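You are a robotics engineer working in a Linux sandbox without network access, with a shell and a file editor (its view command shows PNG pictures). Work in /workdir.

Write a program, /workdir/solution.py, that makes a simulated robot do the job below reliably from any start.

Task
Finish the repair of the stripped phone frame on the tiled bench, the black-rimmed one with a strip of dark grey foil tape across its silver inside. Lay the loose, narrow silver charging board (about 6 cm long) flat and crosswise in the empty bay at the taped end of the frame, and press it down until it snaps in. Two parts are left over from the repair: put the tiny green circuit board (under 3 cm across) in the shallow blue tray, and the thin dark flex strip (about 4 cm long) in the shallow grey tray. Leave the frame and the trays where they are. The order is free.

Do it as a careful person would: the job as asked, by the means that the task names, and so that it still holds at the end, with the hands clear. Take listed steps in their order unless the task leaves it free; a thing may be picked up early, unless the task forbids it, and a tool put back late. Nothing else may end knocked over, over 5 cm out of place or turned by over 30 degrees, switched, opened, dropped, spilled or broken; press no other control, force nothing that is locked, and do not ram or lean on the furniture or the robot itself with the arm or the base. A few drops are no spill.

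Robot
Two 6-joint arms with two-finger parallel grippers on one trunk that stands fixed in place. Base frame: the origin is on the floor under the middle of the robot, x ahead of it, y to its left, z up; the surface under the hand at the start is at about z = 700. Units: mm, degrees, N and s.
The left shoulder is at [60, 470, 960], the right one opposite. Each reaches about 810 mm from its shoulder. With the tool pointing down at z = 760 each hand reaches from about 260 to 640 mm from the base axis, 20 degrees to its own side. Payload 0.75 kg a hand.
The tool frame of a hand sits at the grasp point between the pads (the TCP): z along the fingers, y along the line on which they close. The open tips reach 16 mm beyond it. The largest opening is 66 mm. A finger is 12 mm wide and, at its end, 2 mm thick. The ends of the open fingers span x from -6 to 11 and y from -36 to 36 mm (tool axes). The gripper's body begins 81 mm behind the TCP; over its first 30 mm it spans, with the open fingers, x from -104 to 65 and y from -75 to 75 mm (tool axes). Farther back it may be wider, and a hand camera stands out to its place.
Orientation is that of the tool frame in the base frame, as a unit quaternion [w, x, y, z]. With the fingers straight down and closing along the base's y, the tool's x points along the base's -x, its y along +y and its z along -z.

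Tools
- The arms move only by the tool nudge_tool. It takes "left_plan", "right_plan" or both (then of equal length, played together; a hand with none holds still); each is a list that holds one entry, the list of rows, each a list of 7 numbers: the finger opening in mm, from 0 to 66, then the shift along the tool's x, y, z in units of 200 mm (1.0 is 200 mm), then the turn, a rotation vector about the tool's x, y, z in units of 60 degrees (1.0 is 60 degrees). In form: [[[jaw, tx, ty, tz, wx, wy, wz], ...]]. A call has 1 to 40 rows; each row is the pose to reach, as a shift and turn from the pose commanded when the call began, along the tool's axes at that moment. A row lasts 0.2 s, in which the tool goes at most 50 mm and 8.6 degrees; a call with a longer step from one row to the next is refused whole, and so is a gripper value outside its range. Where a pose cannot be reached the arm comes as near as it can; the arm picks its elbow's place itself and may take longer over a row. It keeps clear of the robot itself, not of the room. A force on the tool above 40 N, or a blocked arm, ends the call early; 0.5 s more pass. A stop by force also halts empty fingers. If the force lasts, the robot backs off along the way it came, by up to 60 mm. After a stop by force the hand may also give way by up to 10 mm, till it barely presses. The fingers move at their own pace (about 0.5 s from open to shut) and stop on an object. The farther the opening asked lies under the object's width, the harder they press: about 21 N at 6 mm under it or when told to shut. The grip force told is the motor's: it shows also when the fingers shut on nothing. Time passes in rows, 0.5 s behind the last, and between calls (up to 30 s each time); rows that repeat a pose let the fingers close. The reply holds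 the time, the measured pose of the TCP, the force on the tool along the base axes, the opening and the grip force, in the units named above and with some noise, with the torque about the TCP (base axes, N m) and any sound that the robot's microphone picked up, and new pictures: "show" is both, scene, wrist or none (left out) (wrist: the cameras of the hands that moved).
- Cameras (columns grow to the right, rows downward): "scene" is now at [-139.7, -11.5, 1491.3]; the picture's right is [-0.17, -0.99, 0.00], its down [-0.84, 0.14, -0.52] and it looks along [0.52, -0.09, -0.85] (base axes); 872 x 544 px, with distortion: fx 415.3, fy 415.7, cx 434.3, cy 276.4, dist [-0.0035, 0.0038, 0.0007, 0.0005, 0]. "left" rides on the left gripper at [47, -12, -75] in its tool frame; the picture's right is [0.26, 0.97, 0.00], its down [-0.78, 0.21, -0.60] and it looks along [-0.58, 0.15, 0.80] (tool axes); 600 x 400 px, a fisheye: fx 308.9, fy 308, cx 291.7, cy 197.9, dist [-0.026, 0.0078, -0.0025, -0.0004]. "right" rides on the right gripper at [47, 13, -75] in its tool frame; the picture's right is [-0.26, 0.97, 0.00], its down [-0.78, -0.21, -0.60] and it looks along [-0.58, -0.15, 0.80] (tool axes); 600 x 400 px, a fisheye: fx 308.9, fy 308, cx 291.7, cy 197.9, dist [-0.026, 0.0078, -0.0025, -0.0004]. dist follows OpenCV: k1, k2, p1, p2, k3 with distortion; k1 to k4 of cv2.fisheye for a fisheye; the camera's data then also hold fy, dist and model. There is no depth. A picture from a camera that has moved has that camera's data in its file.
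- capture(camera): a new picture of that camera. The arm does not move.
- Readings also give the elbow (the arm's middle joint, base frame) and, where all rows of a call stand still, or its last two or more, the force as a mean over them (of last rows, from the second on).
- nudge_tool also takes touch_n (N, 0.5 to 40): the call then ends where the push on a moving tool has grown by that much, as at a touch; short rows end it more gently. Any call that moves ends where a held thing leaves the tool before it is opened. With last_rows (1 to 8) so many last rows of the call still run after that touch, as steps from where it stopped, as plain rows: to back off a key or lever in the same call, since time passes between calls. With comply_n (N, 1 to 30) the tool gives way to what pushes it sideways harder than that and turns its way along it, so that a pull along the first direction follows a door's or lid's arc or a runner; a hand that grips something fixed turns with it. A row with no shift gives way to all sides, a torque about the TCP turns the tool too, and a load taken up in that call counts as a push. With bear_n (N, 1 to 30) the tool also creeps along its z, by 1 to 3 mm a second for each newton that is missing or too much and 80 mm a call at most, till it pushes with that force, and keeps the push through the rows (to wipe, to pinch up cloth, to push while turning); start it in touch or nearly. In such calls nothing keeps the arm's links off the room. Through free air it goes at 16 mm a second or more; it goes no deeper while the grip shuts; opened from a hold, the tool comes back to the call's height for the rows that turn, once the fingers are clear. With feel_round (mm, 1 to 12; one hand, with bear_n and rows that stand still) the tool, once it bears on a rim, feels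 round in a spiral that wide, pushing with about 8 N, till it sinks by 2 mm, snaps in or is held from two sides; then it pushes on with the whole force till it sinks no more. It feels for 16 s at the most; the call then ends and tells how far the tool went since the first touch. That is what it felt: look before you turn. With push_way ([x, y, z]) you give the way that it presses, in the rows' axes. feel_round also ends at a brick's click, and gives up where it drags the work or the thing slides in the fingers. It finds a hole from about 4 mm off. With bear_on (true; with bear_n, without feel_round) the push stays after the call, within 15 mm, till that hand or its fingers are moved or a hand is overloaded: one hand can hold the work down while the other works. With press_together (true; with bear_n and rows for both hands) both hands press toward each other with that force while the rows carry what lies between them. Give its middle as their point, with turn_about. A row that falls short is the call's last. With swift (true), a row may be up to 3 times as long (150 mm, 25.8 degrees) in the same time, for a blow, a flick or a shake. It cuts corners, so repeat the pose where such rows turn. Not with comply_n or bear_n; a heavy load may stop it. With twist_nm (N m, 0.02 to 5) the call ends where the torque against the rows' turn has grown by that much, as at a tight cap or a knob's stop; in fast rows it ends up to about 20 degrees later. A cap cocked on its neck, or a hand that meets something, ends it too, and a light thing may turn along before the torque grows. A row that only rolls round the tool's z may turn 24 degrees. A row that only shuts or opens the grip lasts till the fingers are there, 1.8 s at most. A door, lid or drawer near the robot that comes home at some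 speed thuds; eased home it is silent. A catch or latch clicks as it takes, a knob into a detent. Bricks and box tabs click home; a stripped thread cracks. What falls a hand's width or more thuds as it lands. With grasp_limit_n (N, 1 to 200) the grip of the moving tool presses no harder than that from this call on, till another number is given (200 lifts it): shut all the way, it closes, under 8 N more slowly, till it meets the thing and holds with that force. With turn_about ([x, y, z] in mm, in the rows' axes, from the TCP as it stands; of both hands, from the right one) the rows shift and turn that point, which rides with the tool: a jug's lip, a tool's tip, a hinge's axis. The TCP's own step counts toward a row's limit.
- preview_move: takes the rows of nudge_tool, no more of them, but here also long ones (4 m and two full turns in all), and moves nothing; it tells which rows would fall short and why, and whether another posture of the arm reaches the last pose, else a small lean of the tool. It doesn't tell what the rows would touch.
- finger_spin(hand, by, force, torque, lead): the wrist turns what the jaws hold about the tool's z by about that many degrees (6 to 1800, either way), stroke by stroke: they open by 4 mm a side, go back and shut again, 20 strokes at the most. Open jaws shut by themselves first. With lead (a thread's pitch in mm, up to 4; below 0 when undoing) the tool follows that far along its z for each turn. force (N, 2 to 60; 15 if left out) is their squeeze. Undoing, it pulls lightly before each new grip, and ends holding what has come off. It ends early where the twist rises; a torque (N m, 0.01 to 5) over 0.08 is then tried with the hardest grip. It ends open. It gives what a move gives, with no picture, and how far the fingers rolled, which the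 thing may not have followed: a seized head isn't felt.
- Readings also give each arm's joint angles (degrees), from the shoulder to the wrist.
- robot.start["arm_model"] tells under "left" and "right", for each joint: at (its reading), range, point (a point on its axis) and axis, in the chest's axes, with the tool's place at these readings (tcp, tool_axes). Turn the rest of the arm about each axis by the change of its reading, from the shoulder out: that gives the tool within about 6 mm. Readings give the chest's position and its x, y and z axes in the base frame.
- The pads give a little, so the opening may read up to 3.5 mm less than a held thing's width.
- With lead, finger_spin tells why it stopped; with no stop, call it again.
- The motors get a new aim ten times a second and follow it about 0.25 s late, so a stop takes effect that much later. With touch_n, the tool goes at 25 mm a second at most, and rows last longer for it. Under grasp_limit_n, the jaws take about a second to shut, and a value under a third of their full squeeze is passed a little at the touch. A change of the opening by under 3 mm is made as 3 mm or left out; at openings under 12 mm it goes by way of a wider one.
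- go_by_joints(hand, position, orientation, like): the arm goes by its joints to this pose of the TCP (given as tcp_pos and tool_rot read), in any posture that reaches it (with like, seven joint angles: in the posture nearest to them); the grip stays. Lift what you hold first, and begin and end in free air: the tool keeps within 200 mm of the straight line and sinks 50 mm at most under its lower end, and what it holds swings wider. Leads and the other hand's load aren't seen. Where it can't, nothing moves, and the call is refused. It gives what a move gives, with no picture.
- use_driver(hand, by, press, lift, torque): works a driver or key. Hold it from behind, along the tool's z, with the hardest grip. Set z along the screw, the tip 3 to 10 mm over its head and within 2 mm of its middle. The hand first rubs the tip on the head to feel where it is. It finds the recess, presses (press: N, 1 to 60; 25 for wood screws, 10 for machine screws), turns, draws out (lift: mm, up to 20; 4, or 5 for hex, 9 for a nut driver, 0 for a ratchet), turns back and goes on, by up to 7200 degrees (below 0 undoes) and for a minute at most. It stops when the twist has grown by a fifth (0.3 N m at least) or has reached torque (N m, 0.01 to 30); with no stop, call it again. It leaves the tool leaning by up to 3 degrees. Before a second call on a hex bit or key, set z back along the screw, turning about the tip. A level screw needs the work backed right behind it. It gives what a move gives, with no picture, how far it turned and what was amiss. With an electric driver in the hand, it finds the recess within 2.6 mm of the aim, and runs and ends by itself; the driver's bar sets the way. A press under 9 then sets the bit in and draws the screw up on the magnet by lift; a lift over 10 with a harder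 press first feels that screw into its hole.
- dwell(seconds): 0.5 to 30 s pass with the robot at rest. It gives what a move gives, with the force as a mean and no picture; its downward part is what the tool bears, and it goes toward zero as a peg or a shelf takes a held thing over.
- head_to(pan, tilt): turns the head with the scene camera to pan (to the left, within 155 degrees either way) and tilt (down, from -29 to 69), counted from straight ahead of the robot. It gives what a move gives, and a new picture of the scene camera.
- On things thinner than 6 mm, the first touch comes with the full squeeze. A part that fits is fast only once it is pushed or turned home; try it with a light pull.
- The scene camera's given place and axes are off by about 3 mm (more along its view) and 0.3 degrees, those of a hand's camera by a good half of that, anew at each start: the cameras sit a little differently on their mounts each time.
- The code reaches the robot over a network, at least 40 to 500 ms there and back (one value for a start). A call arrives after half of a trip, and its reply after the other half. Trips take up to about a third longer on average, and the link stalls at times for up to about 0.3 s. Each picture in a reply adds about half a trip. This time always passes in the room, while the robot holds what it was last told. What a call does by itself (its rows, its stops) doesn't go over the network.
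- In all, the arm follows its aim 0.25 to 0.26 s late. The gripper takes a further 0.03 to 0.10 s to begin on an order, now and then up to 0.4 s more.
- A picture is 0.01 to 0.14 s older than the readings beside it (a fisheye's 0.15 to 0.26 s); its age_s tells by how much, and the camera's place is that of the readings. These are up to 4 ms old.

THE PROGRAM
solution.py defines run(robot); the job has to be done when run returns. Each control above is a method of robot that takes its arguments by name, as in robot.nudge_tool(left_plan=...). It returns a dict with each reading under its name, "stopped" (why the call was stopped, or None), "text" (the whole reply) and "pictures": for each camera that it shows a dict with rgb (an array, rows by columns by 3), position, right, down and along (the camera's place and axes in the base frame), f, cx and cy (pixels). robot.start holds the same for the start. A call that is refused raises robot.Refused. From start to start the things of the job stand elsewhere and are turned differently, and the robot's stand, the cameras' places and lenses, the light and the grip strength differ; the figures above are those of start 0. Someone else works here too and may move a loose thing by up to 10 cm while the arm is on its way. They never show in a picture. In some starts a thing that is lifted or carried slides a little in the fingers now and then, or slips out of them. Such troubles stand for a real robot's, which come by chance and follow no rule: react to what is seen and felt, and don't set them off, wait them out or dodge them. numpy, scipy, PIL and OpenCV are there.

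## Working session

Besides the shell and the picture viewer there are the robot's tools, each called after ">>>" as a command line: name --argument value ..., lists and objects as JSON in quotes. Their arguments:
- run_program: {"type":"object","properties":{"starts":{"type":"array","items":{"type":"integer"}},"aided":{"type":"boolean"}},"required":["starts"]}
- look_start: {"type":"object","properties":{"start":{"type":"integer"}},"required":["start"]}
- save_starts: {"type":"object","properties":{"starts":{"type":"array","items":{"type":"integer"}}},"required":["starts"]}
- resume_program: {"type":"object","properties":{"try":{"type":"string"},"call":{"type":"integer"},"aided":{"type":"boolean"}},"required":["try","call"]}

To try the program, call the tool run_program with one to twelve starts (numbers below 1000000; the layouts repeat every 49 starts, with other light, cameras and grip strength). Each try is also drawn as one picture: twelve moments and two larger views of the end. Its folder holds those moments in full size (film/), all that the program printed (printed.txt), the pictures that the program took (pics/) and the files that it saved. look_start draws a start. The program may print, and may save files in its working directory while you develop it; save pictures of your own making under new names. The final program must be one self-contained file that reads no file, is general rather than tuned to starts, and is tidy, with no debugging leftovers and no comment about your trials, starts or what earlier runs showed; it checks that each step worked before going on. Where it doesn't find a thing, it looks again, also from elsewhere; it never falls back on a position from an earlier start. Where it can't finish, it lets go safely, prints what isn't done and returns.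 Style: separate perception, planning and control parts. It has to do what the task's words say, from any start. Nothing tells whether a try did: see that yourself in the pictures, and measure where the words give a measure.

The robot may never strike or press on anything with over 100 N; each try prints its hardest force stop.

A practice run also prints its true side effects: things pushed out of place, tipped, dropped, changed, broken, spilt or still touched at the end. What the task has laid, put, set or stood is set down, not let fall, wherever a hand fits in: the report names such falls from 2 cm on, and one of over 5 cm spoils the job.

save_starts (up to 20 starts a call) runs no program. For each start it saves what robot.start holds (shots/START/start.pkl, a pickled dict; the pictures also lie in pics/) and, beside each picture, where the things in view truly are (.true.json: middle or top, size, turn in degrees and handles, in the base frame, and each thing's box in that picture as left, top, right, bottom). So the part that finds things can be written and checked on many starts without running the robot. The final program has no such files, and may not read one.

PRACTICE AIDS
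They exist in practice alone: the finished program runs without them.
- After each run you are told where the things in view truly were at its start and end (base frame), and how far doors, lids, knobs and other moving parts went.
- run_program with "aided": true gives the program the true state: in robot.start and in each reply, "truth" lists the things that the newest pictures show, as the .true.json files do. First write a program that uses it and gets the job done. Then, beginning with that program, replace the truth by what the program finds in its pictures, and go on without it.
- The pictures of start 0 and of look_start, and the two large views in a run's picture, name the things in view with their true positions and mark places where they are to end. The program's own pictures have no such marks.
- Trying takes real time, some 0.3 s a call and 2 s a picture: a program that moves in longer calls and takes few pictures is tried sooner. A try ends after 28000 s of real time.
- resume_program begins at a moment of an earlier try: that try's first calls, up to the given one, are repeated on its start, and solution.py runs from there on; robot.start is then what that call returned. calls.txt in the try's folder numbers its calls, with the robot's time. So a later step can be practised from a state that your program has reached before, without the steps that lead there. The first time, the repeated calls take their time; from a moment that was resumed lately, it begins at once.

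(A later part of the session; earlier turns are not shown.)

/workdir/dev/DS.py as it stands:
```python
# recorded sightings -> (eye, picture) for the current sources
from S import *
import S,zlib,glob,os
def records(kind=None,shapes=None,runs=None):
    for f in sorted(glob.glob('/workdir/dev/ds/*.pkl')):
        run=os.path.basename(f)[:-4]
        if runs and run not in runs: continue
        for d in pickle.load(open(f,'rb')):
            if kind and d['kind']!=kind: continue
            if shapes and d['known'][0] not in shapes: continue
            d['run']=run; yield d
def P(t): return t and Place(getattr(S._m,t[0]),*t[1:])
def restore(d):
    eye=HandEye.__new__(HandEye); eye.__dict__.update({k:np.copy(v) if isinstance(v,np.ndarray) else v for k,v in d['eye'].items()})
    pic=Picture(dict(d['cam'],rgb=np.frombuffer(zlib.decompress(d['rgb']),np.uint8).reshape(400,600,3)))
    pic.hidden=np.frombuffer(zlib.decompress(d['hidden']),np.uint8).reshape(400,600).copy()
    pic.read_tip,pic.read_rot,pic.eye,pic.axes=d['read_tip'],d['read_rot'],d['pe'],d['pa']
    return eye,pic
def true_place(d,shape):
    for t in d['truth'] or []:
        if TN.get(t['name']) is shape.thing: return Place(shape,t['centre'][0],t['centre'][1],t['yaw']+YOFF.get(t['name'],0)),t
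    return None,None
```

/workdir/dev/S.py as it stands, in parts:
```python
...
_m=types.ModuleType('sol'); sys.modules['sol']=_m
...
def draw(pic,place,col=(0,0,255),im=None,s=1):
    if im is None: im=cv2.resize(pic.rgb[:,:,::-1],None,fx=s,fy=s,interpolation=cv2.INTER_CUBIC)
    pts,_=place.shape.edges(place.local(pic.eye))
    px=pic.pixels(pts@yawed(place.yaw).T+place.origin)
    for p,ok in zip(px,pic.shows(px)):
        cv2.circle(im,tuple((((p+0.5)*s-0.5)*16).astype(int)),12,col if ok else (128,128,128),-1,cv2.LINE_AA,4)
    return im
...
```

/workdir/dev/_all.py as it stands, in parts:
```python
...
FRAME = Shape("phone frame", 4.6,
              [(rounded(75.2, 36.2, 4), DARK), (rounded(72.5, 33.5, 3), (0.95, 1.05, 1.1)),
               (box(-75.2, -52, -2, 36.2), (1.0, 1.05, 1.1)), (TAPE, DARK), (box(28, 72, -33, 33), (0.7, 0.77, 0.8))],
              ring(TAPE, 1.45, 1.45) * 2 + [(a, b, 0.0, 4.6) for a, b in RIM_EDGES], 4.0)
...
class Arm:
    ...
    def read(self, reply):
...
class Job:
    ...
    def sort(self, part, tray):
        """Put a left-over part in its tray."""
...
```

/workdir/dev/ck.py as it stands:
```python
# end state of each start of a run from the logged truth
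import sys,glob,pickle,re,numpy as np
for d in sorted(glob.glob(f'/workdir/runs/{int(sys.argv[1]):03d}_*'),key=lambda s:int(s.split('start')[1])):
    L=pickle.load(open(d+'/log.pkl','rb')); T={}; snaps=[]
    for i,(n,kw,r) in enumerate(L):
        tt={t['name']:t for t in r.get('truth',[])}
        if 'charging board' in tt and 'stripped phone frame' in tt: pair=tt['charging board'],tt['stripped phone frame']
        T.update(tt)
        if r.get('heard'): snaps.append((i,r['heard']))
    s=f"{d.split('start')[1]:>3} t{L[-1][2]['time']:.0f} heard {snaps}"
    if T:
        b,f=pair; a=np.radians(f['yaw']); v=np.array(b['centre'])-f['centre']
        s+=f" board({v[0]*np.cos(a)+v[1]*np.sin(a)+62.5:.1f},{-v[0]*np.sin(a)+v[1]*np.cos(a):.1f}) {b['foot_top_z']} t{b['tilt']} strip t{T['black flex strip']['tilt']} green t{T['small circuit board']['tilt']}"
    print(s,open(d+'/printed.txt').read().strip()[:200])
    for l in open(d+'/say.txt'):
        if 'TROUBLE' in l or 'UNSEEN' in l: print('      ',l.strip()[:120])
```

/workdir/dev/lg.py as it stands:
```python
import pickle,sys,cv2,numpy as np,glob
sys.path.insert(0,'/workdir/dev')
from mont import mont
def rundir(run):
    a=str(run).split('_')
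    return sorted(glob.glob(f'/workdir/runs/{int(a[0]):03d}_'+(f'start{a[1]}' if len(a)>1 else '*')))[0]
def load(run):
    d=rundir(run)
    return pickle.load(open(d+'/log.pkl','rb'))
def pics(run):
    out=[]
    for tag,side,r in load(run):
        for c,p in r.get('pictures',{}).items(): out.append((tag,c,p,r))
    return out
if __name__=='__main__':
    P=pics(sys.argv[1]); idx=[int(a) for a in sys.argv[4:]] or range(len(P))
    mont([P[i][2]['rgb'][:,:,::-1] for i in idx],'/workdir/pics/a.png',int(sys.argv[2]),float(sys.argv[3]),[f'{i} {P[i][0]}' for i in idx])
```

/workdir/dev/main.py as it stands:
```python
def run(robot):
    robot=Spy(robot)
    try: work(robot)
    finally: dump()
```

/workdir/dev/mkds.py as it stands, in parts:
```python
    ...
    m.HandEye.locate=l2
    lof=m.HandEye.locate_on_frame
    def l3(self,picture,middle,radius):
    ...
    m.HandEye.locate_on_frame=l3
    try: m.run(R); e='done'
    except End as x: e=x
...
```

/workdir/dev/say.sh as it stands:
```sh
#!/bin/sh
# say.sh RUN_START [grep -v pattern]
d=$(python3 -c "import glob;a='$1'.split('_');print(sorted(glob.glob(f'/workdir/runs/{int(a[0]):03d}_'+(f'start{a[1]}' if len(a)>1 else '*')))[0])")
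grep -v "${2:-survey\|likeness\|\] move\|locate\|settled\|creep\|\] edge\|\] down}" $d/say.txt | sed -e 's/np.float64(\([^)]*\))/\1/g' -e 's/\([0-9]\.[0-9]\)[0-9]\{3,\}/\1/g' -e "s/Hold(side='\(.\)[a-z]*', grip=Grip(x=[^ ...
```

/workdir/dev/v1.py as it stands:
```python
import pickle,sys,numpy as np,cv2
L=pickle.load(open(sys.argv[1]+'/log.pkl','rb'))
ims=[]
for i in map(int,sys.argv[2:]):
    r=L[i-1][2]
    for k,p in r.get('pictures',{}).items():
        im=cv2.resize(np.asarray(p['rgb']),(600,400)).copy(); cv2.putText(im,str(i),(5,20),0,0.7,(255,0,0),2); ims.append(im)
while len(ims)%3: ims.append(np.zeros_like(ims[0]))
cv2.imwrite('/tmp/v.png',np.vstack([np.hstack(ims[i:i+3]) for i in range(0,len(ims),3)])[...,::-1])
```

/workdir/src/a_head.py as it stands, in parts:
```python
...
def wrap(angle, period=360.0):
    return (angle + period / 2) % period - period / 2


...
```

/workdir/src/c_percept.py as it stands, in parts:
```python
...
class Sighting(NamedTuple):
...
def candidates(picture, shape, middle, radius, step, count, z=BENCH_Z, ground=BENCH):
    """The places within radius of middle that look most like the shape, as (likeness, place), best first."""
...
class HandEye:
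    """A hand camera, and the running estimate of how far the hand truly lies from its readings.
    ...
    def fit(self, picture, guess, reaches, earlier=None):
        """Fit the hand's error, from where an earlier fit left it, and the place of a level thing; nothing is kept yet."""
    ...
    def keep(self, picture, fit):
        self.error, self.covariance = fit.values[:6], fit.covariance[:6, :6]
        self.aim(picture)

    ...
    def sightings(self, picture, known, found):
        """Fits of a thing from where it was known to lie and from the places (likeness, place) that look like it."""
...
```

>>> run_program --starts '[30,31,32,33,34,24,25,28]' --aided true

```text
start 30: the program ran to its end; ended at 563 s after 195 calls; force stops 0; side effects: none; picture: runs/048_start30/film.png
truly, at the start (base frame, mm): stripped phone frame middle [443.0, 44.0, 703.0], turned 95.0 degrees; small circuit board middle [353.0, 164.0, 701.0], turned 106.0 degrees; board tray top [483.0, 308.0, 702.0], turned 9.0 degrees; black flex strip middle [451.0, -189.0, 701.0], turned -86.0 degrees; scrap tray top [550.0, -220.0, 702.0], turned -90.0 degrees; foil tape tail middle [426.0, 4.0, 702.0], turned to 0.2 degrees (shut 0.0, open 100.0); foil tape tail middle [442.0, 6.0, 702.0], turned to -0.2 degrees (shut 0.0, open 100.0); foil tape strip middle [462.0, 7.0, 702.0], turned 95.0 degrees; grey scrap tray middle [550.0, -220.0, 712.0], turned -90.0 degrees; charging board middle [420.0, 130.0, 702.0], turned -90.0 degrees; blue board tray middle [483.0, 308.0, 712.0], turned 9.0 degrees; empty red can middle [616.0, 454.0, 768.0], turned -132.0 degrees; white backlight panel middle [717.0, 326.0, 713.0], turned -128.0 degrees; narrow charger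 lead tip middle [643.0, -443.0, 703.0], turned 179.0 degrees
truly, at the end (base frame, mm): stripped phone frame middle [442.0, 47.0, 703.0], turned 94.0 degrees; small circuit board middle [497.0, 321.0, 703.0], turned -173.0 degrees; board tray top [483.0, 308.0, 702.0], turned 9.0 degrees; black flex strip middle [556.0, -218.0, 703.0], turned 85.0 degrees; scrap tray top [550.0, -220.0, 702.0], turned -90.0 degrees; blue board tray middle [483.0, 308.0, 712.0], turned 9.0 degrees; grey scrap tray middle [550.0, -220.0, 712.0], turned -90.0 degrees; empty red can middle [616.0, 454.0, 768.0], turned -132.0 degrees; charging board middle [447.0, -15.0, 704.0], turned 94.0 degrees; foil tape tail middle [425.0, 7.0, 702.0], turned to 0.2 degrees (shut 0.0, open 100.0); foil tape tail middle [441.0, 9.0, 702.0], turned to -0.2 degrees (shut 0.0, open 100.0); foil tape strip middle [461.0, 10.0, 702.0], turned 94.0 degrees
truly, parts that move: foil tape tail turns from 0 (shut) to 100 (open) degrees: 0.2 at the start, 0.2 to 0.2 on the way, 0.2 at the end; foil tape tail turns from 0 (shut) to 100 (open) degrees: -0.2 at the start, -0.2 to -0.2 on the way, -0.2 at the end; far board catch slides from 0 (shut) to 1 (open) mm: -0 at the start, -0 to -0 on the way, -0 at the end; near board catch slides from 0 (shut) to 1 (open) mm: -0 at the start, -0 to 0.2 on the way, -0 at the end; foil tape tail turns from 0 (shut) to 100 (open) degrees: -0.2 at the start, -0.2 to -0.2 on the way, -0.2 at the end; foil tape tail turns from 0 (shut) to 100 (open) degrees: 0.2 at the start, 0.2 to 0.2 on the way, 0.2 at the end; foil tape tail turns from 0 (shut) to 100 (open) degrees: -0.2 at the start, -0.2 to -0.2 on the way, -0.2 at the end; foil tape tail turns from 0 (shut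) to 100 (open) degrees: 0.2 at the start, 0.2 to 0.2 on the way, 0.2 at the end

start 31: the program ran to its end; ended at 513 s after 219 calls; force stops 0; side effects: none; picture: runs/048_start31/film.png
truly, at the start (base frame, mm): stripped phone frame middle [424.0, -13.0, 703.0], turned -113.0 degrees; small circuit board middle [357.0, 295.0, 701.0], turned 72.0 degrees; board tray top [479.0, 194.0, 702.0], turned 86.0 degrees; black flex strip middle [272.0, -128.0, 701.0], turned -11.0 degrees; scrap tray top [494.0, -250.0, 702.0], turned 67.0 degrees; foil tape tail middle [457.0, 14.0, 702.0], turned to 0.2 degrees (shut 0.0, open 100.0); foil tape tail middle [443.0, 20.0, 702.0], turned to -0.2 degrees (shut 0.0, open 100.0); foil tape strip middle [424.0, 28.0, 702.0], turned -113.0 degrees; grey scrap tray middle [494.0, -250.0, 712.0], turned 67.0 degrees; empty red can middle [566.0, 454.0, 768.0], turned -132.0 degrees; blue board tray middle [479.0, 194.0, 712.0], turned 86.0 degrees; charging board middle [370.0, 130.0, 702.0], turned -90.0 degrees; white backlight panel middle [667.0, 326.0, 713.0], turned -128.0 degrees; small ivory phone shell middle [679.0, 301.0, 709.0], turned -95.0 degrees; half-peeled display middle [692.0, 354.0, 712.0], turned -122.0 degrees; white tablet back cover middle [681.0, 372.0, 707.0], turned -89.0 degrees
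truly, at the end (base frame, mm): stripped phone frame middle [421.0, -10.0, 703.0], turned -112.0 degrees; small circuit board middle [487.0, 205.0, 703.0], turned -169.0 degrees; board tray top [479.0, 194.0, 702.0], turned 86.0 degrees; black flex strip middle [495.0, -246.0, 703.0], turned 20.0 degrees; scrap tray top [496.0, -249.0, 702.0], turned 67.0 degrees; blue board tray middle [479.0, 194.0, 712.0], turned 86.0 degrees; grey scrap tray middle [496.0, -249.0, 712.0], turned 67.0 degrees; empty red can middle [566.0, 454.0, 768.0], turned -132.0 degrees; near board catch middle [415.0, 60.0, 703.0], slid to -0.0 (shut 0.0, open 1.0); charging board middle [444.0, 48.0, 704.0], turned -113.0 degrees; foil tape strip middle [420.0, 32.0, 702.0], turned -112.0 degrees; far board catch middle [474.0, 36.0, 703.0], slid to -0.0 (shut 0.0, open 1.0); foil tape tail middle [439.0, 24.0, 702.0], turned to -0.2 degrees (shut 0.0, open 100.0); foil tape tail middle [454.0, 18.0, 702.0], turned to 0.2 degrees (shut 0.0, open 100.0); gold phone back cover middle [809.0, -218.0, 961.0], turned -147.0 degrees; white backlight panel middle [667.0, 326.0, 713.0], turned -128.0 degrees
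truly, parts that move: foil tape tail turns from 0 (shut) to 100 (open) degrees: 0.2 at the start, 0.2 to 0.2 on the way, 0.2 at the end; foil tape tail turns from 0 (shut) to 100 (open) degrees: -0.2 at the start, -0.2 to -0.2 on the way, -0.2 at the end; curved tweezers arm turns from 0 (shut) to 4 (open) degrees: -0 at the start, -0 to -0 on the way, -0 at the end; near board catch slides from 0 (shut) to 1 (open) mm: -0 at the start, -0 to -0 on the way, -0 at the end; far board catch slides from 0 (shut) to 1 (open) mm: -0 at the start, -0 to 0.5 on the way, -0 at the end; foil tape tail turns from 0 (shut) to 100 (open) degrees: 0.2 at the start, 0.2 to 0.2 on the way, 0.2 at the end; foil tape tail turns from 0 (shut) to 100 (open) degrees: -0.2 at the start, -0.2 to -0.2 on the way, -0.2 at the end; foil tape tail turns from 0 (shut) to 100 (open) degrees: 0.2 at the start, 0.2 to 0.2 on the way, 0.2 at the end

start 32: the program ran to its end; ended at 947 s after 376 calls; force stops 0; side effects: none; picture: runs/048_start32/film.png
truly, at the start (base frame, mm): stripped phone frame middle [387.0, -72.0, 703.0], turned 170.0 degrees; small circuit board middle [355.0, 194.0, 701.0], turned 58.0 degrees; board tray top [479.0, 180.0, 702.0], turned -83.0 degrees; black flex strip middle [264.0, -230.0, 701.0], turned 117.0 degrees; scrap tray top [482.0, -286.0, 702.0], turned 107.0 degrees; foil tape tail middle [421.0, -98.0, 702.0], turned to 0.2 degrees (shut 0.0, open 100.0); foil tape tail middle [424.0, -82.0, 702.0], turned to -0.2 degrees (shut 0.0, open 100.0); foil tape strip middle [427.0, -63.0, 702.0], turned 170.0 degrees; charging board middle [370.0, 80.0, 702.0], turned -90.0 degrees; blue board tray middle [479.0, 180.0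, 712.0], turned -83.0 degrees; grey scrap tray middle [482.0, -286.0, 712.0], turned 107.0 degrees; empty red can middle [566.0, 404.0, 768.0], turned -132.0 degrees; white backlight panel middle [667.0, 276.0, 713.0], turned -128.0 degrees; small ivory phone shell middle [679.0, 251.0, 709.0], turned -95.0 degrees; black phone back cover middle [709.0, 217.0, 702.0], turned -52.0 degrees; half-peeled display middle [692.0, 304.0, 712.0], turned -122.0 degrees
truly, at the end (base frame, mm): stripped phone frame middle [386.0, -72.0, 703.0], turned 170.0 degrees; small circuit board middle [491.0, 186.0, 703.0], turned -147.0 degrees; board tray top [480.0, 179.0, 702.0], turned -83.0 degrees; black flex strip middle [486.0, -282.0, 703.0], turned -157.0 degrees; scrap tray top [483.0, -285.0, 702.0], turned 107.0 degrees; grey scrap tray middle [483.0, -285.0, 712.0], turned 107.0 degrees; blue board tray middle [480.0, 179.0, 712.0], turned -83.0 degrees; empty red can middle [566.0, 404.0, 768.0], turned -132.0 degrees; foil tape tail middle [420.0, -98.0, 702.0], turned to 0.2 degrees (shut 0.0, open 100.0); foil tape tail middle [423.0, -83.0, 702.0], turned to -0.2 degrees (shut 0.0, open 100.0); charging board middle [448.0, -83.0, 704.0], turned 170.0 degrees; foil tape strip middle [427.0, -63.0, 702.0], turned 170.0 degrees; gold phone back cover middle [809.0, -268.0, 961.0], turned -147.0 degrees; white backlight panel middle [667.0, 276.0, 713.0], turned -128.0 degrees
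truly, parts that move: foil tape tail turns from 0 (shut) to 100 (open) degrees: 0.2 at the start, 0.2 to 0.2 on the way, 0.2 at the end; foil tape tail turns from 0 (shut) to 100 (open) degrees: -0.2 at the start, -0.2 to -0.2 on the way, -0.2 at the end; near board catch slides from 0 (shut) to 1 (open) mm: -0 at the start, -0 to 0.2 on the way, -0 at the end; far board catch slides from 0 (shut) to 1 (open) mm: -0 at the start, -0 to 0.3 on the way, -0 at the end; foil tape tail turns from 0 (shut) to 100 (open) degrees: -0.2 at the start, -0.2 to -0.2 on the way, -0.2 at the end; foil tape tail turns from 0 (shut) to 100 (open) degrees: 0.2 at the start, 0.2 to 0.2 on the way, 0.2 at the end; foil tape tail turns from 0 (shut) to 100 (open) degrees: -0.2 at the start, -0.2 to -0.2 on the way, -0.2 at the end; foil tape tail turns from 0 (shut) to 100 (open) degrees: 0.2 at the start, 0.2 to 0.2 on the way, 0.2 at the end

start 33: the program ran to its end; ended at 344 s after 149 calls; force stops 0; side effects: none; picture: runs/048_start33/film.png
truly, at the start (base frame, mm): stripped phone frame middle [411.0, -14.0, 703.0], turned -96.0 degrees; small circuit board middle [278.0, 155.0, 701.0], turned -176.0 degrees; board tray top [469.0, 221.0, 702.0], turned 88.0 degrees; black flex strip middle [285.0, -224.0, 701.0], turned 30.0 degrees; scrap tray top [449.0, -304.0, 702.0], turned 159.0 degrees; charging board middle [370.0, 80.0, 702.0], turned -90.0 degrees; foil tape strip middle [399.0, 25.0, 702.0], turned -96.0 degrees; blue board tray middle [469.0, 221.0, 712.0], turned 88.0 degrees; foil tape tail middle [419.0, 23.0, 702.0], turned to -0.2 degrees (shut 0.0, open 100.0); foil tape tail middle [435.0, 21.0, 702.0], turned to 0.2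 degrees (shut 0.0, open 100.0); grey scrap tray middle [449.0, -304.0, 712.0], turned 159.0 degrees; empty red can middle [566.0, 404.0, 768.0], turned -132.0 degrees; white backlight panel middle [667.0, 276.0, 713.0], turned -128.0 degrees; small ivory phone shell middle [679.0, 251.0, 709.0], turned -95.0 degrees; black phone back cover middle [709.0, 217.0, 702.0], turned -52.0 degrees; half-peeled display middle [692.0, 304.0, 712.0], turned -122.0 degrees
truly, at the end (base frame, mm): stripped phone frame middle [409.0, -12.0, 703.0], turned -97.0 degrees; small circuit board middle [472.0, 228.0, 703.0], turned -175.0 degrees; board tray top [471.0, 221.0, 702.0], turned 88.0 degrees; black flex strip middle [450.0, -308.0, 703.0], turned 17.0 degrees; scrap tray top [450.0, -304.0, 702.0], turned 159.0 degrees; grey scrap tray middle [450.0, -304.0, 712.0], turned 159.0 degrees; blue board tray middle [471.0, 221.0, 712.0], turned 88.0 degrees; empty red can middle [566.0, 404.0, 768.0], turned -132.0 degrees; near board catch middle [385.0, 54.0, 703.0], slid to -0.0 (shut 0.0, open 1.0); charging board middle [416.0, 50.0, 704.0], turned -98.0 degrees; far board catch middle [448.0, 46.0, 703.0], slid to -0.0 (shut 0.0, open 1.0); foil tape strip middle [398.0, 27.0, 702.0], turned -97.0 degrees; foil tape tail middle [418.0, 25.0, 702.0], turned to -0.2 degrees (shut 0.0, open 100.0); gold phone back cover middle [809.0, -268.0, 961.0], turned -147.0 degrees; foil tape tail middle [434.0, 23.0, 702.0], turned to 0.2 degrees (shut 0.0, open 100.0); dark phone frame middle [821.0, -292.0, 955.0], turned -152.0 degrees
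truly, parts that move: foil tape tail turns from 0 (shut) to 100 (open) degrees: -0.2 at the start, -0.2 to -0.2 on the way, -0.2 at the end; foil tape tail turns from 0 (shut) to 100 (open) degrees: 0.2 at the start, 0.2 to 0.2 on the way, 0.2 at the end; near board catch slides from 0 (shut) to 1 (open) mm: -0 at the start, -0 to -0 on the way, -0 at the end; far board catch slides from 0 (shut) to 1 (open) mm: -0 at the start, -0 to 0.4 on the way, -0 at the end; foil tape tail turns from 0 (shut) to 100 (open) degrees: -0.2 at the start, -0.2 to -0.2 on the way, -0.2 at the end; foil tape tail turns from 0 (shut) to 100 (open) degrees: 0.2 at the start, 0.2 to 0.2 on the way, 0.2 at the end; foil tape tail turns from 0 (shut) to 100 (open) degrees: -0.2 at the start, -0.2 to -0.2 on the way, -0.2 at the end; foil tape tail turns from 0 (shut) to 100 (open) degrees: -0.2 at the start, -0.2 to -0.2 on the way, -0.2 at the end

start 34: the program ran to its end; ended at 506 s after 193 calls; force stops 0; side effects: none; picture: runs/048_start34/film.png
truly, at the start (base frame, mm): stripped phone frame middle [472.0, -57.0, 703.0], turned -65.0 degrees; small circuit board middle [347.0, 111.0, 701.0], turned 120.0 degrees; board tray top [481.0, 207.0, 702.0], turned 74.0 degrees; black flex strip middle [284.0, -143.0, 701.0], turned 94.0 degrees; scrap tray top [461.0, -292.0, 702.0], turned -142.0 degrees; grey scrap tray middle [461.0, -292.0, 712.0], turned -142.0 degrees; charging board middle [370.0, 80.0, 702.0], turned -90.0 degrees; blue board tray middle [481.0, 207.0, 712.0], turned 74.0 degrees; far board catch middle [474.0, 13.0, 703.0], slid to -0.0 (shut 0.0, open 1.0); near board catch middle [416.0, -14.0, 703.0], slid to -0.0 (shut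 0.0, open 1.0); narrow charger lead tip middle [593.0, -493.0, 703.0], turned 179.0 degrees; foil tape tail middle [459.0, -21.0, 702.0], turned to -0.2 degrees (shut 0.0, open 100.0); foil tape tail middle [474.0, -14.0, 702.0], turned to 0.2 degrees (shut 0.0, open 100.0); foil tape strip middle [441.0, -30.0, 702.0], turned -65.0 degrees; gold phone back cover middle [809.0, -268.0, 961.0], turned -147.0 degrees; wide charger lead tip middle [659.0, -468.0, 703.0], turned 135.0 degrees
truly, at the end (base frame, mm): stripped phone frame middle [472.0, -57.0, 703.0], turned -64.0 degrees; small circuit board middle [480.0, 208.0, 703.0], turned -172.0 degrees; board tray top [483.0, 206.0, 702.0], turned 74.0 degrees; black flex strip middle [455.0, -289.0, 703.0], turned 30.0 degrees; scrap tray top [462.0, -291.0, 702.0], turned -142.0 degrees; grey scrap tray middle [462.0, -291.0, 712.0], turned -142.0 degrees; blue board tray middle [483.0, 206.0, 712.0], turned 74.0 degrees; empty red can middle [566.0, 404.0, 768.0], turned -132.0 degrees; foil tape strip middle [441.0, -30.0, 702.0], turned -64.0 degrees; foil tape tail middle [459.0, -21.0, 702.0], turned to -0.2 degrees (shut 0.0, open 100.0); gold phone back cover middle [809.0, -268.0, 961.0], turned -147.0 degrees; far board catch middle [473.0, 13.0, 703.0], slid to -0.0 (shut 0.0, open 1.0); foil tape tail middle [473.0, -14.0, 702.0], turned to 0.2 degrees (shut 0.0, open 100.0); charging board middle [444.0, -1.0, 704.0], turned -67.0 degrees; white backlight panel middle [667.0, 276.0, 713.0], turned -128.0 degrees
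truly, parts that move: far board catch slides from 0 (shut) to 1 (open) mm: -0 at the start, -0 to 0.5 on the way, -0 at the end; near board catch slides from 0 (shut) to 1 (open) mm: -0 at the start, -0 to 0.5 on the way, -0 at the end; foil tape tail turns from 0 (shut) to 100 (open) degrees: -0.2 at the start, -0.2 to -0.2 on the way, -0.2 at the end; foil tape tail turns from 0 (shut) to 100 (open) degrees: 0.2 at the start, 0.2 to 0.2 on the way, 0.2 at the end; foil tape tail turns from 0 (shut) to 100 (open) degrees: -0.2 at the start, -0.2 to -0.2 on the way, -0.2 at the end; foil tape tail turns from 0 (shut) to 100 (open) degrees: -0.2 at the start, -0.2 to -0.2 on the way, -0.2 at the end; foil tape tail turns from 0 (shut) to 100 (open) degrees: 0.2 at the start, 0.2 to 0.2 on the way, 0.2 at the end; foil tape tail turns from 0 (shut) to 100 (open) degrees: -0.2 at the start, -0.2 to -0.2 on the way, -0.2 at the end

start 24: the program ran to its end; ended at 545 s after 221 calls; force stops 0; side effects: none; picture: runs/048_start24/film.png
truly, at the start (base frame, mm): stripped phone frame middle [520.0, -75.0, 703.0], turned 38.0 degrees; small circuit board middle [413.0, 120.0, 701.0], turned 104.0 degrees; board tray top [536.0, 160.0, 702.0], turned 79.0 degrees; black flex strip middle [378.0, -249.0, 701.0], turned -35.0 degrees; scrap tray top [555.0, -319.0, 702.0], turned 154.0 degrees; grey scrap tray middle [555.0, -319.0, 712.0], turned 154.0 degrees; foil tape strip middle [500.0, -111.0, 702.0], turned 38.0 degrees; foil tape tail middle [487.0, -95.0, 702.0], turned to -0.2 degrees (shut 0.0, open 100.0); foil tape tail middle [478.0, -82.0, 702.0], turned to 0.2 degrees (shut 0.0, open 100.0); charging board middle [420.0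, 80.0, 702.0], turned -90.0 degrees; blue board tray middle [536.0, 160.0, 712.0], turned 79.0 degrees; wide charger lead tip middle [709.0, -468.0, 703.0], turned 135.0 degrees; steel alcohol dish middle [482.0, -652.0, 716.0], turned -90.0 degrees
truly, at the end (base frame, mm): stripped phone frame middle [517.0, -77.0, 703.0], turned 38.0 degrees; small circuit board middle [539.0, 169.0, 703.0], turned -55.0 degrees; board tray top [538.0, 158.0, 702.0], turned 79.0 degrees; black flex strip middle [551.0, -316.0, 703.0], turned 21.0 degrees; scrap tray top [557.0, -318.0, 702.0], turned 154.0 degrees; charging board middle [468.0, -116.0, 704.0], turned 38.0 degrees; grey scrap tray middle [557.0, -318.0, 712.0], turned 154.0 degrees; empty red can middle [616.0, 404.0, 768.0], turned -132.0 degrees; blue board tray middle [538.0, 158.0, 712.0], turned 79.0 degrees; foil tape strip middle [497.0, -113.0, 702.0], turned 38.0 degrees; foil tape tail middle [485.0, -98.0, 702.0], turned to -0.2 degrees (shut 0.0, open 100.0); foil tape tail middle [475.0, -85.0, 702.0], turned to 0.2 degrees (shut 0.0, open 100.0); glue crumb middle [611.0, 327.0, 701.0], turned 60.0 degrees
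truly, parts that move: foil tape tail turns from 0 (shut) to 100 (open) degrees: -0.2 at the start, -0.2 to -0.2 on the way, -0.2 at the end; foil tape tail turns from 0 (shut) to 100 (open) degrees: 0.2 at the start, 0.2 to 0.2 on the way, 0.2 at the end; far board catch slides from 0 (shut) to 1 (open) mm: -0 at the start, -0 to 0.4 on the way, -0 at the end; foil tape tail turns from 0 (shut) to 100 (open) degrees: -0.2 at the start, -0.2 to -0.2 on the way, -0.2 at the end; foil tape tail turns from 0 (shut) to 100 (open) degrees: 0.2 at the start, 0.2 to 0.2 on the way, 0.2 at the end; foil tape tail turns from 0 (shut) to 100 (open) degrees: 0.2 at the start, 0.2 to 0.2 on the way, 0.2 at the end; foil tape tail turns from 0 (shut) to 100 (open) degrees: -0.2 at the start, -0.2 to -0.2 on the way, -0.2 at the end; foil tape tail turns from 0 (shut) to 100 (open) degrees: 0.2 at the start, 0.2 to 0.2 on the way, 0.2 at the end

start 25: the program ran to its end; ended at 1778 s after 522 calls; force stops 0; side effects: none; picture: runs/048_start25/film.png
truly, at the start (base frame, mm): stripped phone frame middle [483.0, 56.0, 703.0], turned -91.0 degrees; small circuit board middle [254.0, 255.0, 701.0], turned -22.0 degrees; board tray top [500.0, 270.0, 702.0], turned -90.0 degrees; black flex strip middle [288.0, -127.0, 701.0], turned 55.0 degrees; scrap tray top [492.0, -220.0, 702.0], turned -69.0 degrees; blue board tray middle [500.0, 270.0, 712.0], turned -90.0 degrees; charging board middle [370.0, 180.0, 702.0], turned -90.0 degrees; grey scrap tray middle [492.0, -220.0, 712.0], turned -69.0 degrees; foil tape strip middle [468.0, 94.0, 702.0], turned -91.0 degrees; empty red can middle [566.0, 504.0, 768.0], turned -132.0 degrees; foil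 tape tail middle [488.0, 94.0, 702.0], turned to -0.2 degrees (shut 0.0, open 100.0); foil tape tail middle [504.0, 94.0, 702.0], turned to 0.2 degrees (shut 0.0, open 100.0); white backlight panel middle [667.0, 376.0, 713.0], turned -128.0 degrees; small ivory phone shell middle [679.0, 351.0, 709.0], turned -95.0 degrees; half-peeled display middle [692.0, 404.0, 712.0], turned -122.0 degrees; white tablet back cover middle [681.0, 422.0, 707.0], turned -89.0 degrees
truly, at the end (base frame, mm): stripped phone frame middle [480.0, 57.0, 703.0], turned -91.0 degrees; small circuit board middle [490.0, 276.0, 703.0], turned -173.0 degrees; board tray top [500.0, 270.0, 702.0], turned -90.0 degrees; black flex strip middle [485.0, -220.0, 703.0], turned 28.0 degrees; scrap tray top [495.0, -218.0, 702.0], turned -69.0 degrees; blue board tray middle [500.0, 270.0, 712.0], turned -90.0 degrees; grey scrap tray middle [495.0, -218.0, 712.0], turned -69.0 degrees; near board catch middle [449.0, 120.0, 703.0], slid to -0.0 (shut 0.0, open 1.0); charging board middle [481.0, 120.0, 704.0], turned -92.0 degrees; foil tape strip middle [464.0, 96.0, 702.0], turned -91.0 degrees; far board catch middle [512.0, 119.0, 703.0], slid to -0.0 (shut 0.0, open 1.0); foil tape tail middle [484.0, 95.0, 702.0], turned to -0.2 degrees (shut 0.0, open 100.0); foil tape tail middle [500.0, 95.0, 702.0], turned to 0.2 degrees (shut 0.0, open 100.0); empty red can middle [566.0, 504.0, 768.0], turned -132.0 degrees; narrow charger lead tip middle [593.0, -393.0, 703.0], turned 179.0 degrees; gold phone back cover middle [809.0, -168.0, 961.0], turned -147.0 degrees
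truly, parts that move: foil tape tail turns from 0 (shut) to 100 (open) degrees: -0.2 at the start, -0.2 to -0.2 on the way, -0.2 at the end; foil tape tail turns from 0 (shut) to 100 (open) degrees: 0.2 at the start, 0.2 to 0.2 on the way, 0.2 at the end; near board catch slides from 0 (shut) to 1 (open) mm: -0 at the start, -0 to -0 on the way, -0 at the end; far board catch slides from 0 (shut) to 1 (open) mm: -0 at the start, -0 to 0.6 on the way, -0 at the end; foil tape tail turns from 0 (shut) to 100 (open) degrees: -0.2 at the start, -0.2 to -0.2 on the way, -0.2 at the end; foil tape tail turns from 0 (shut) to 100 (open) degrees: 0.2 at the start, 0.2 to 0.2 on the way, 0.2 at the end; curved tweezers arm turns from 0 (shut) to 4 (open) degrees: -0 at the start, -0 to -0 on the way, -0 at the end; pliers handle turns from 0 (shut) to 38 (open) degrees: 0 at the start, 0 to 0 on the way, 0 at the end

start 28: the program ran to its end; ended at 567 s after 220 calls; force stops 0; side effects: none; picture: runs/048_start28/film.png
truly, at the start (base frame, mm): stripped phone frame middle [447.0, -27.0, 703.0], turned -15.0 degrees; small circuit board middle [295.0, 151.0, 701.0], turned -134.0 degrees; board tray top [477.0, 180.0, 702.0], turned 86.0 degrees; black flex strip middle [446.0, -137.0, 701.0], turned 161.0 degrees; scrap tray top [479.0, -278.0, 702.0], turned 1.0 degrees; charging board middle [370.0, 80.0, 702.0], turned -90.0 degrees; blue board tray middle [477.0, 180.0, 712.0], turned 86.0 degrees; foil tape tail middle [415.0, 2.0, 702.0], turned to 0.2 degrees (shut 0.0, open 100.0); foil tape tail middle [411.0, -14.0, 702.0], turned to -0.2 degrees (shut 0.0, open 100.0); grey scrap tray middle [479.0, -278.0, 712.0], turned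 1.0 degrees; foil tape strip middle [406.0, -33.0, 702.0], turned -15.0 degrees; empty red can middle [566.0, 404.0, 768.0], turned -132.0 degrees; white backlight panel middle [667.0, 276.0, 713.0], turned -128.0 degrees; small ivory phone shell middle [679.0, 251.0, 709.0], turned -95.0 degrees; black phone back cover middle [709.0, 217.0, 702.0], turned -52.0 degrees; half-peeled display middle [692.0, 304.0, 712.0], turned -122.0 degrees
truly, at the end (base frame, mm): stripped phone frame middle [445.0, -27.0, 703.0], turned -15.0 degrees; small circuit board middle [482.0, 186.0, 703.0], turned -173.0 degrees; board tray top [478.0, 179.0, 702.0], turned 86.0 degrees; black flex strip middle [487.0, -278.0, 703.0], turned -155.0 degrees; scrap tray top [480.0, -278.0, 702.0], turned 1.0 degrees; grey scrap tray middle [480.0, -278.0, 712.0], turned 1.0 degrees; empty red can middle [566.0, 404.0, 768.0], turned -132.0 degrees; blue board tray middle [478.0, 179.0, 712.0], turned 86.0 degrees; foil tape strip middle [404.0, -33.0, 702.0], turned -15.0 degrees; far board catch middle [392.0, 19.0, 703.0], slid to -0.0 (shut 0.0, open 1.0); charging board middle [384.0, -12.0, 704.0], turned -16.0 degrees; foil tape tail middle [409.0, -14.0, 702.0], turned to -0.2 degrees (shut 0.0, open 100.0); gold phone back cover middle [809.0, -268.0, 961.0], turned -147.0 degrees; foil tape tail middle [413.0, 1.0, 702.0], turned to 0.2 degrees (shut 0.0, open 100.0); white backlight panel middle [667.0, 276.0, 713.0], turned -128.0 degrees
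truly, parts that move: foil tape tail turns from 0 (shut) to 100 (open) degrees: 0.2 at the start, 0.2 to 0.2 on the way, 0.2 at the end; foil tape tail turns from 0 (shut) to 100 (open) degrees: -0.2 at the start, -0.2 to -0.2 on the way, -0.2 at the end; far board catch slides from 0 (shut) to 1 (open) mm: -0 at the start, -0 to 0.5 on the way, -0 at the end; near board catch slides from 0 (shut) to 1 (open) mm: -0 at the start, -0 to -0 on the way, -0 at the end; foil tape tail turns from 0 (shut) to 100 (open) degrees: -0.2 at the start, -0.2 to -0.2 on the way, -0.2 at the end; foil tape tail turns from 0 (shut) to 100 (open) degrees: 0.2 at the start, 0.2 to 0.2 on the way, 0.2 at the end; foil tape tail turns from 0 (shut) to 100 (open) degrees: -0.2 at the start, -0.2 to -0.2 on the way, -0.2 at the end; foil tape tail turns from 0 (shut) to 100 (open) degrees: 0.2 at the start, 0.2 to 0.2 on the way, 0.2 at the end
```

```bash
cd /workdir; python3 dev/ck.py 048; ls /tmp/t42.pkl; cat /tmp/t42.out
```

```text
 24 t545 heard [(91, 'snap')] board(-0.1,-0.6) [702.0, 706.0] t0 strip t0 green t0 
 25 t1778 heard [(287, 'snap')] board(-0.5,-0.1) [702.0, 706.0] t0 strip t0 green t0 
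       [27] TROUBLE Trouble('the left arm was stopped: stopped in row 14 (left hand): the held thing left the tool; the command
       [51] TROUBLE Trouble('the left arm was stopped: stopped in row 10 (left hand): the held thing left the tool; the command
       [109] TROUBLE Trouble('the charging board is nowhere to be seen')
       [134] TROUBLE Lost('the charging board is not where it was')
       [159] TROUBLE Lost('the charging board is not where it was')
       [187] TROUBLE Lost('the charging board is not where it was')
       [221] TROUBLE Trouble('the left arm was stopped: stopped in row 5 (left hand): the held thing left the tool; the command
       [444] UNSEEN T(298.0,195.0,701.0,y-33,t0)
       [444] TROUBLE Lost('the green board is not where it was')
 28 t567 heard [(66, 'snap')] board(-0.3,-1.3) [702.0, 706.0] t0 strip t0 green t0 
 30 t563 heard [(58, 'snap')] board(0.3,-0.7) [702.0, 706.0] t0 strip t0 green t0 
       [11] TROUBLE Lost('the charging board is not where it was')
 31 t513 heard [(52, 'snap')] board(0.1,-0.4) [702.0, 706.0] t0 strip t0 green t0 
 32 t947 heard [(215, 'snap')] board(-0.5,0.1) [702.0, 706.0] t0 strip t0 green t0 
       [42] TROUBLE Lost('the phone frame is not where it was')
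       [89] TROUBLE Lost('the phone frame is not where it was')
       [130] TROUBLE Lost('the phone frame is not where it was')
 33 t344 heard [(47, 'snap')] board(0.1,-0.6) [702.0, 705.0] t0 strip t0 green t0 
 34 t506 heard [(59, 'snap')] board(-0.1,-0.6) [702.0, 706.0] t0 strip t0 green t0 
ls: cannot access '/tmp/t42.pkl': No such file or directory
```

```bash
cd /workdir; dev/say.sh 48_32 "survey\|likeness\|\] move\|settled\|creep\|\] edge\|\] down\|lower\|pinch\|merit" | awk -F'[][]' '$2>=7 && $2<=135' | cut -c1-150; cd dev; python3 v1.py ../runs/048_start32 24 29 42 71 89 130
```

```text
[8] PLAN 11.8 False r g90.0 w8.2, flip=0.0, lean=30) charging board(454.6,-82.6,260.1)
[13] locate 0 charging board(372.9,74.0,0.4) like 0.5 seen 0.87 matched 0.79 [ 5. 1.64 -2.02] [0.2 0.56 0.62]
[13] saw charging board(372.9,74.0,0.4) err(2.9,-6.0,0)
[16] locate 0 charging board(372.0,74.6,0.3) like 0.57 seen 1.0 matched 0.75 [ 5.1 2.39 -1.54] [0.13 0.35 0.39]
[16] saw charging board(372.0,74.6,0.3) err(2.0,-5.4,0)
[18] locate 0 charging board(372.1,74.1,0.2) like 0.55 seen 1.0 matched 0.72 [ 5.49 2.66 -1.34] [0.11 0.3 0.31]
[18] saw charging board(372.1,74.1,0.2) err(2.1,-5.9,0)
[27] locate 0 charging board(372.2,74.0,0.1) like 0.56 seen 1.0 matched 0.72 [ 5.36 2.76 -1.26] [0.11 0.26 0.28]
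[27] saw charging board(372.2,74.0,0.1) err(2.2,-6.0,0)
[31] locate 0 charging board(372.2,74.1,0.1) like 0.54 seen 0.87 matched 0.73 [ 5.23 2.61 -1.19] [0.1 0.26 0.24]
[31] saw charging board(372.2,74.1,0.1) err(2.2,-5.9,0)
[37] grip 7.3 27.5 T(370.0,78.0,702.0,y2,t0)
[38] grip 7.3 27.5 T(371.0,79.0,715.0,y2,t0)
[39] roll -0.96 0.89 0.65
[42] grip 7.3 27.5 T(448.0,-77.0,720.0,y-98,t1)
[42] roll -1.85 0.89 0.62
[42] locate 0 phone frame(393.2,-76.7,169.0) like 0.58 seen 0.61 matched 0.67 [0.14 2.22 0.2 ] [0.25 0.35 0.34]
[42] TROUBLE Lost('the phone frame is not where it was')
[45] grip 7.3 28.0 T(370.0,82.0,719.0,y1,t1)
[46] set down [1.33 2.93 0.48] [3.44 4.92 3.07] T(372.0,84.0,702.0,y1,t0)
[52] locate 0 phone frame(390.8,-78.3,169.0) like 0.62 seen 0.95 matched 0.93 [ 1.09 2.79 -0.19] [0.29 0.28 0.3 ]
[52] found phone frame(390.8,-78.3,169.0) ['err(3.8,-6.3,-1)', 'err(3.8,-6.3,-1)']
[56] locate 0 charging board(376.1,88.2,-0.3) like 0.58 seen 1.0 matched 0.8 [-4.96 -0.5 -0.83] [1.85 1.65 0.96]
[59] locate 0 charging board(372.9,85.9,-0.1) like 0.56 seen 1.0 matched 0.8 [-1.36 -0.92 0.29] [0.93 1.04 0.69]
[59] found charging board(372.9,85.9,-0.1) ['err(1.9,1.9,-1)', 'err(1.9,1.9,-1)']
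[59] inspect [-157.64 -111.38 -1.5 ] 100.86
[59] PLAN 19.01 False r g90.0 w8.2, flip=0.0, lean=35) charging board(452.2,-90.1,259.0)
[64] locate 0 charging board(372.9,79.0,0.8) like 0.46 seen 0.9 matched 0.77 [ 5.51 2.44 -1.18] [0.19 0.48 0.59]
[64] saw charging board(372.9,79.0,0.8) err(1.9,-5.0,-0)
[67] locate 0 charging board(372.3,79.0,1.0) like 0.52 seen 1.0 matched 0.75 [ 5.4 2.67 -1.23] [0.12 0.3 0.37]
[67] saw charging board(372.3,79.0,1.0) err(1.3,-5.0,-0)
[69] locate 0 charging board(372.4,78.9,1.1) like 0.51 seen 1.0 matched 0.66 [ 5.48 2.69 -1.33] [0.13 0.26 0.33]
[69] saw charging board(372.4,78.9,1.1) err(1.4,-5.1,0)
[78] locate 0 charging board(372.3,78.7,1.0) like 0.47 seen 0.91 matched 0.66 [ 5.23 2.53 -1.36] [0.11 0.27 0.28]
[78] saw charging board(372.3,78.7,1.0) err(1.3,-5.3,0)
[84] grip 7.6 26.8 T(372.0,83.0,702.0,y2,t0)
[85] grip 7.6 26.5 T(372.0,84.0,714.0,y2,t0)
[86] roll -1.14 0.93 0.61
[89] grip 7.6 26.1 T(446.0,-83.0,720.0,y-99,t2)
[89] roll -1.72 0.93 0.62
[89] locate 0 phone frame(395.2,-76.0,168.6) like 0.35 seen 0.61 matched 0.59 [1.51 1.32 1. ] [0.22 0.32 0.37]
[89] TROUBLE Lost('the phone frame is not where it was')
[92] grip 7.6 26.7 T(372.0,84.0,718.0,y1,t0)
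[93] set down [1.31 2.18 0.23] [1.51 1.21 4.15] T(373.0,86.0,702.0,y2,t0)
[99] locate 0 phone frame(391.1,-79.0,168.6) like 0.65 seen 0.96 matched 0.87 [ 1.13 2.73 -0.33] [0.33 0.25 0.28]
[99] found phone frame(391.1,-79.0,168.6) ['err(4.1,-7.0,-1)', 'err(4.1,-7.0,-1)']
[103] locate 0 charging board(374.6,89.6,0.7) like 0.57 seen 1.0 matched 0.79 [-2.8 -0.35 0.35] [1.13 0.96 0.64]
[105] locate 0 charging board(372.4,87.0,0.5) like 0.56 seen 1.0 matched 0.83 [-1.25 -0.47 0.62] [0.77 0.82 0.58]
[105] found charging board(372.4,87.0,0.5) ['err(1.4,2.0,-1)', 'err(1.4,2.0,-1)']
[105] inspect [-158.96 -113.53 -1.5 ] 101.91
[105] PLAN 25.55 False r g90.0 w8.2, flip=0.0, lean=30) charging board(452.4,-91.2,258.6)
[110] locate 0 charging board(373.4,79.2,1.2) like 0.53 seen 0.94 matched 0.88 [ 5.46 2.51 -1.54] [0.2 0.49 0.59]
[110] saw charging board(373.4,79.2,1.2) err(2.4,-5.8,-1)
[113] locate 0 charging board(372.9,79.6,1.2) like 0.54 seen 1.0 matched 0.75 [ 5.35 2.75 -1.24] [0.12 0.34 0.4 ]
[113] saw charging board(372.9,79.6,1.2) err(1.9,-5.4,-1)
[115] locate 0 charging board(372.9,79.3,1.1) like 0.52 seen 1.0 matched 0.76 [ 5.74 2.83 -1.17] [0.1 0.27 0.28]
[115] saw charging board(372.9,79.3,1.1) err(1.9,-5.7,-1)
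[119] locate 0 charging board(372.8,79.3,1.0) like 0.5 seen 0.93 matched 0.72 [ 5.35 2.85 -1.12] [0.11 0.24 0.27]
[119] saw charging board(372.8,79.3,1.0) err(1.8,-5.7,-1)
[125] grip 7.6 27.3 T(371.0,84.0,702.0,y2,t0)
[126] grip 7.6 27.3 T(371.0,84.0,715.0,y2,t0)
[127] roll -0.46 0.93 0.61
[130] grip 7.6 27.0 T(447.0,-85.0,720.0,y-99,t2)
[130] roll -1.73 0.93 0.64
[130] locate 0 phone frame(405.6,-76.7,167.9) like 0.65 seen 0.63 matched 0.56 [5.73 1.47 0.05] [0.21 0.31 0.39]
[130] TROUBLE Lost('the phone frame is not where it was')
[133] grip 7.6 27.4 T(371.0,85.0,717.0,y2,t0)
[134] set down [0.93 0.64 0.35] [-14.23 -19.63 6.76] T(372.0,85.0,702.0,y2,t0)
```

View /tmp/v.png

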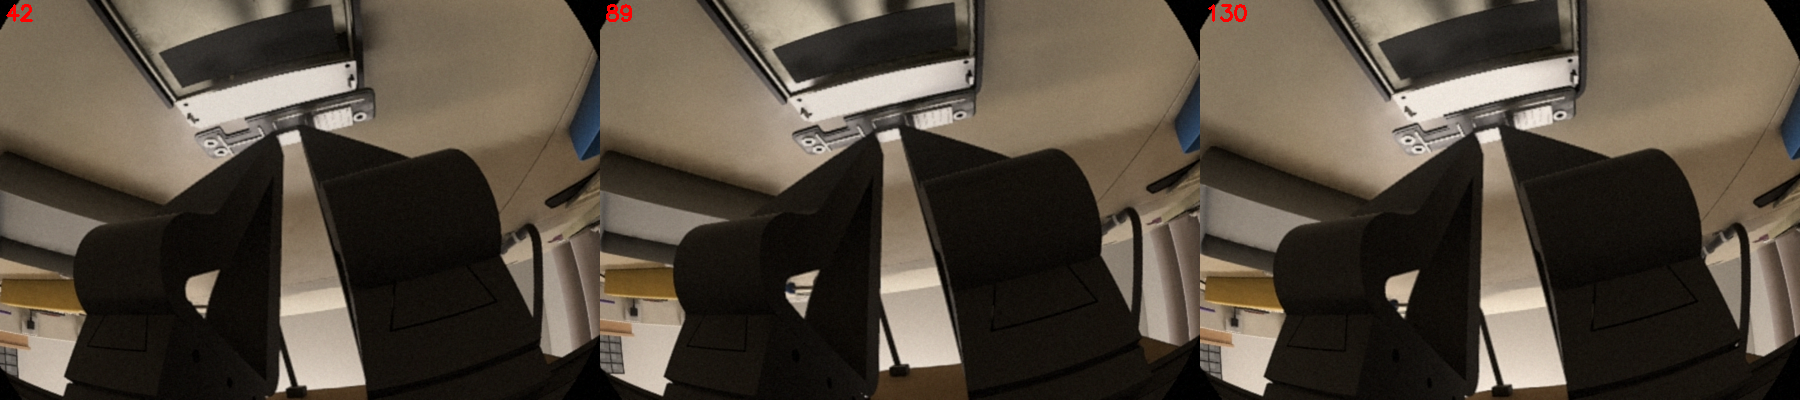

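```bash
cd /workdir/dev; python3 - <<'E'
s=open('mkds.py').read()
a=s.index("    lof=m.HandEye.locate_on_frame"); b=s.index("    try: m.run(R)")
s=s[:a]+s[b:]
open('mkds.py','w').write(s)
E
time python3 mkds.py 48_32; cat > t43.py <<'E'
from DS import *
last=[]; S._m.trace=lambda *a: last.append(a)
ims=[]
for d in records('locate',['FRAME'],[sys.argv[1]]):
    if d['call']+1 not in map(int,sys.argv[2:]): continue
    eye,pic=restore(d); known=P(d['known'])
    found=candidates(pic,FRAME,known.origin,d['radius'],2.0,4)
    found=[(l,p) for l,p in found if l>0.35 and abs(wrap(p.yaw-known.yaw))<60]
    tried=eye.sightings(pic,known,found); b=max(tried,key=Sighting.merit)
    print(d['call'],eye.error,np.sqrt(np.diag(eye.covariance)),b.fit.values,b.fit.matched,np.sort([t.fit.matched for t in tried])[-5:])
    eye.keep(pic,b.fit); ims.append(draw(pic,b.place,s=3)[:520,400:1300])
cv2.imwrite('/tmp/v.png',np.vstack([np.hstack(ims[i:i+2]) for i in range(0,len(ims)-1,2)]))
E
python3 t43.py 48_32 42 89 130 52;  cd ..; dev/say.sh 48_32 "survey\|likeness\|\] move\|settled\|creep\|\] edge\|\] down\|lower\|pinch\|merit" | awk -F'[][]' '$2>=140 && $2<=215' | grep "PLAN\|frame" | cut -c1-150
```

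```text
48_32 58 376 377 done
41 [-0.03 -0.15  5.23  2.61 -1.19 -0.1 ] [1.06 1.06 4.47 1.79 1.78 2.23] [ -0.02  -0.19   0.14   2.22   0.2    0.12 393.19 -76.67 168.97] 0.6736842105263158 [0.56 0.62 0.66 0.66 0.67]
51 [-0.03 -0.15  5.23  2.61 -1.19 -0.1 ] [1.09 1.09 5.91 2.41 2.41 2.34] [  0.05  -0.14   1.09   2.79  -0.19  -0.22 390.8  -78.3  169.  ] 0.9256756756756757 [0.48 0.93 0.93]
88 [ 0.   -0.27  5.23  2.53 -1.36 -0.74] [1.11 1.11 4.53 1.81 1.82 2.04] [  0.04  -0.3    1.51   1.32   1.    -0.67 395.21 -75.96 168.58] 0.5894736842105263 [0.53 0.55 0.55 0.59 0.59]
129 [-0.02 -0.34  5.35  2.85 -1.12 -1.03] [1.15 1.15 4.54 1.81 1.82 1.97] [ -0.04  -0.31   5.73   1.47   0.05  -1.11 405.6  -76.65 167.87] 0.5612244897959183 [0.51 0.52 0.53 0.55 0.56]
[140] locate 0 phone frame(391.5,-78.9,168.2) like 0.62 seen 0.95 matched 0.93 [ 0.75 2.84 -0.32] [0.32 0.25 0.28]
[140] found phone frame(391.5,-78.9,168.2) ['err(4.5,-6.9,-2)', 'err(4.5,-6.9,-2)']
[146] PLAN 20.19 True l g90.0 w8.2, flip=0.0, lean=-40) charging board(315.4,-160.0,30.0)
[175] PLAN 3.18 False r g90.0 w8.2, flip=0.0, lean=5) charging board(452.7,-91.6,258.2)
[203] locate 0 phone frame(390.7,-75.5,167.8) like 0.75 seen 0.6 matched 0.9 [ 1.04 2.15 -0.64] [0.3 0.79 0.52]
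[203] saw phone frame(390.7,-75.5,167.8) err(3.7,-3.5,-2)
[205] locate 0 phone frame(390.7,-75.4,167.7) like 0.58 seen 0.61 matched 0.91 [ 0.94 2.08 -0.5 ] [0.22 0.53 0.34]
[205] saw phone frame(390.7,-75.4,167.7) err(3.7,-3.4,-2)
[211] locate 0 phone frame(390.8,-75.8,167.8) like 0.69 seen 0.62 matched 0.85 [ 0.92 2.16 -0.51] [0.17 0.41 0.25]
[211] saw phone frame(390.8,-75.8,167.8) err(3.8,-3.8,-2)
real	2m40.573s
user	1m41.288s
sys	0m2.066s
```

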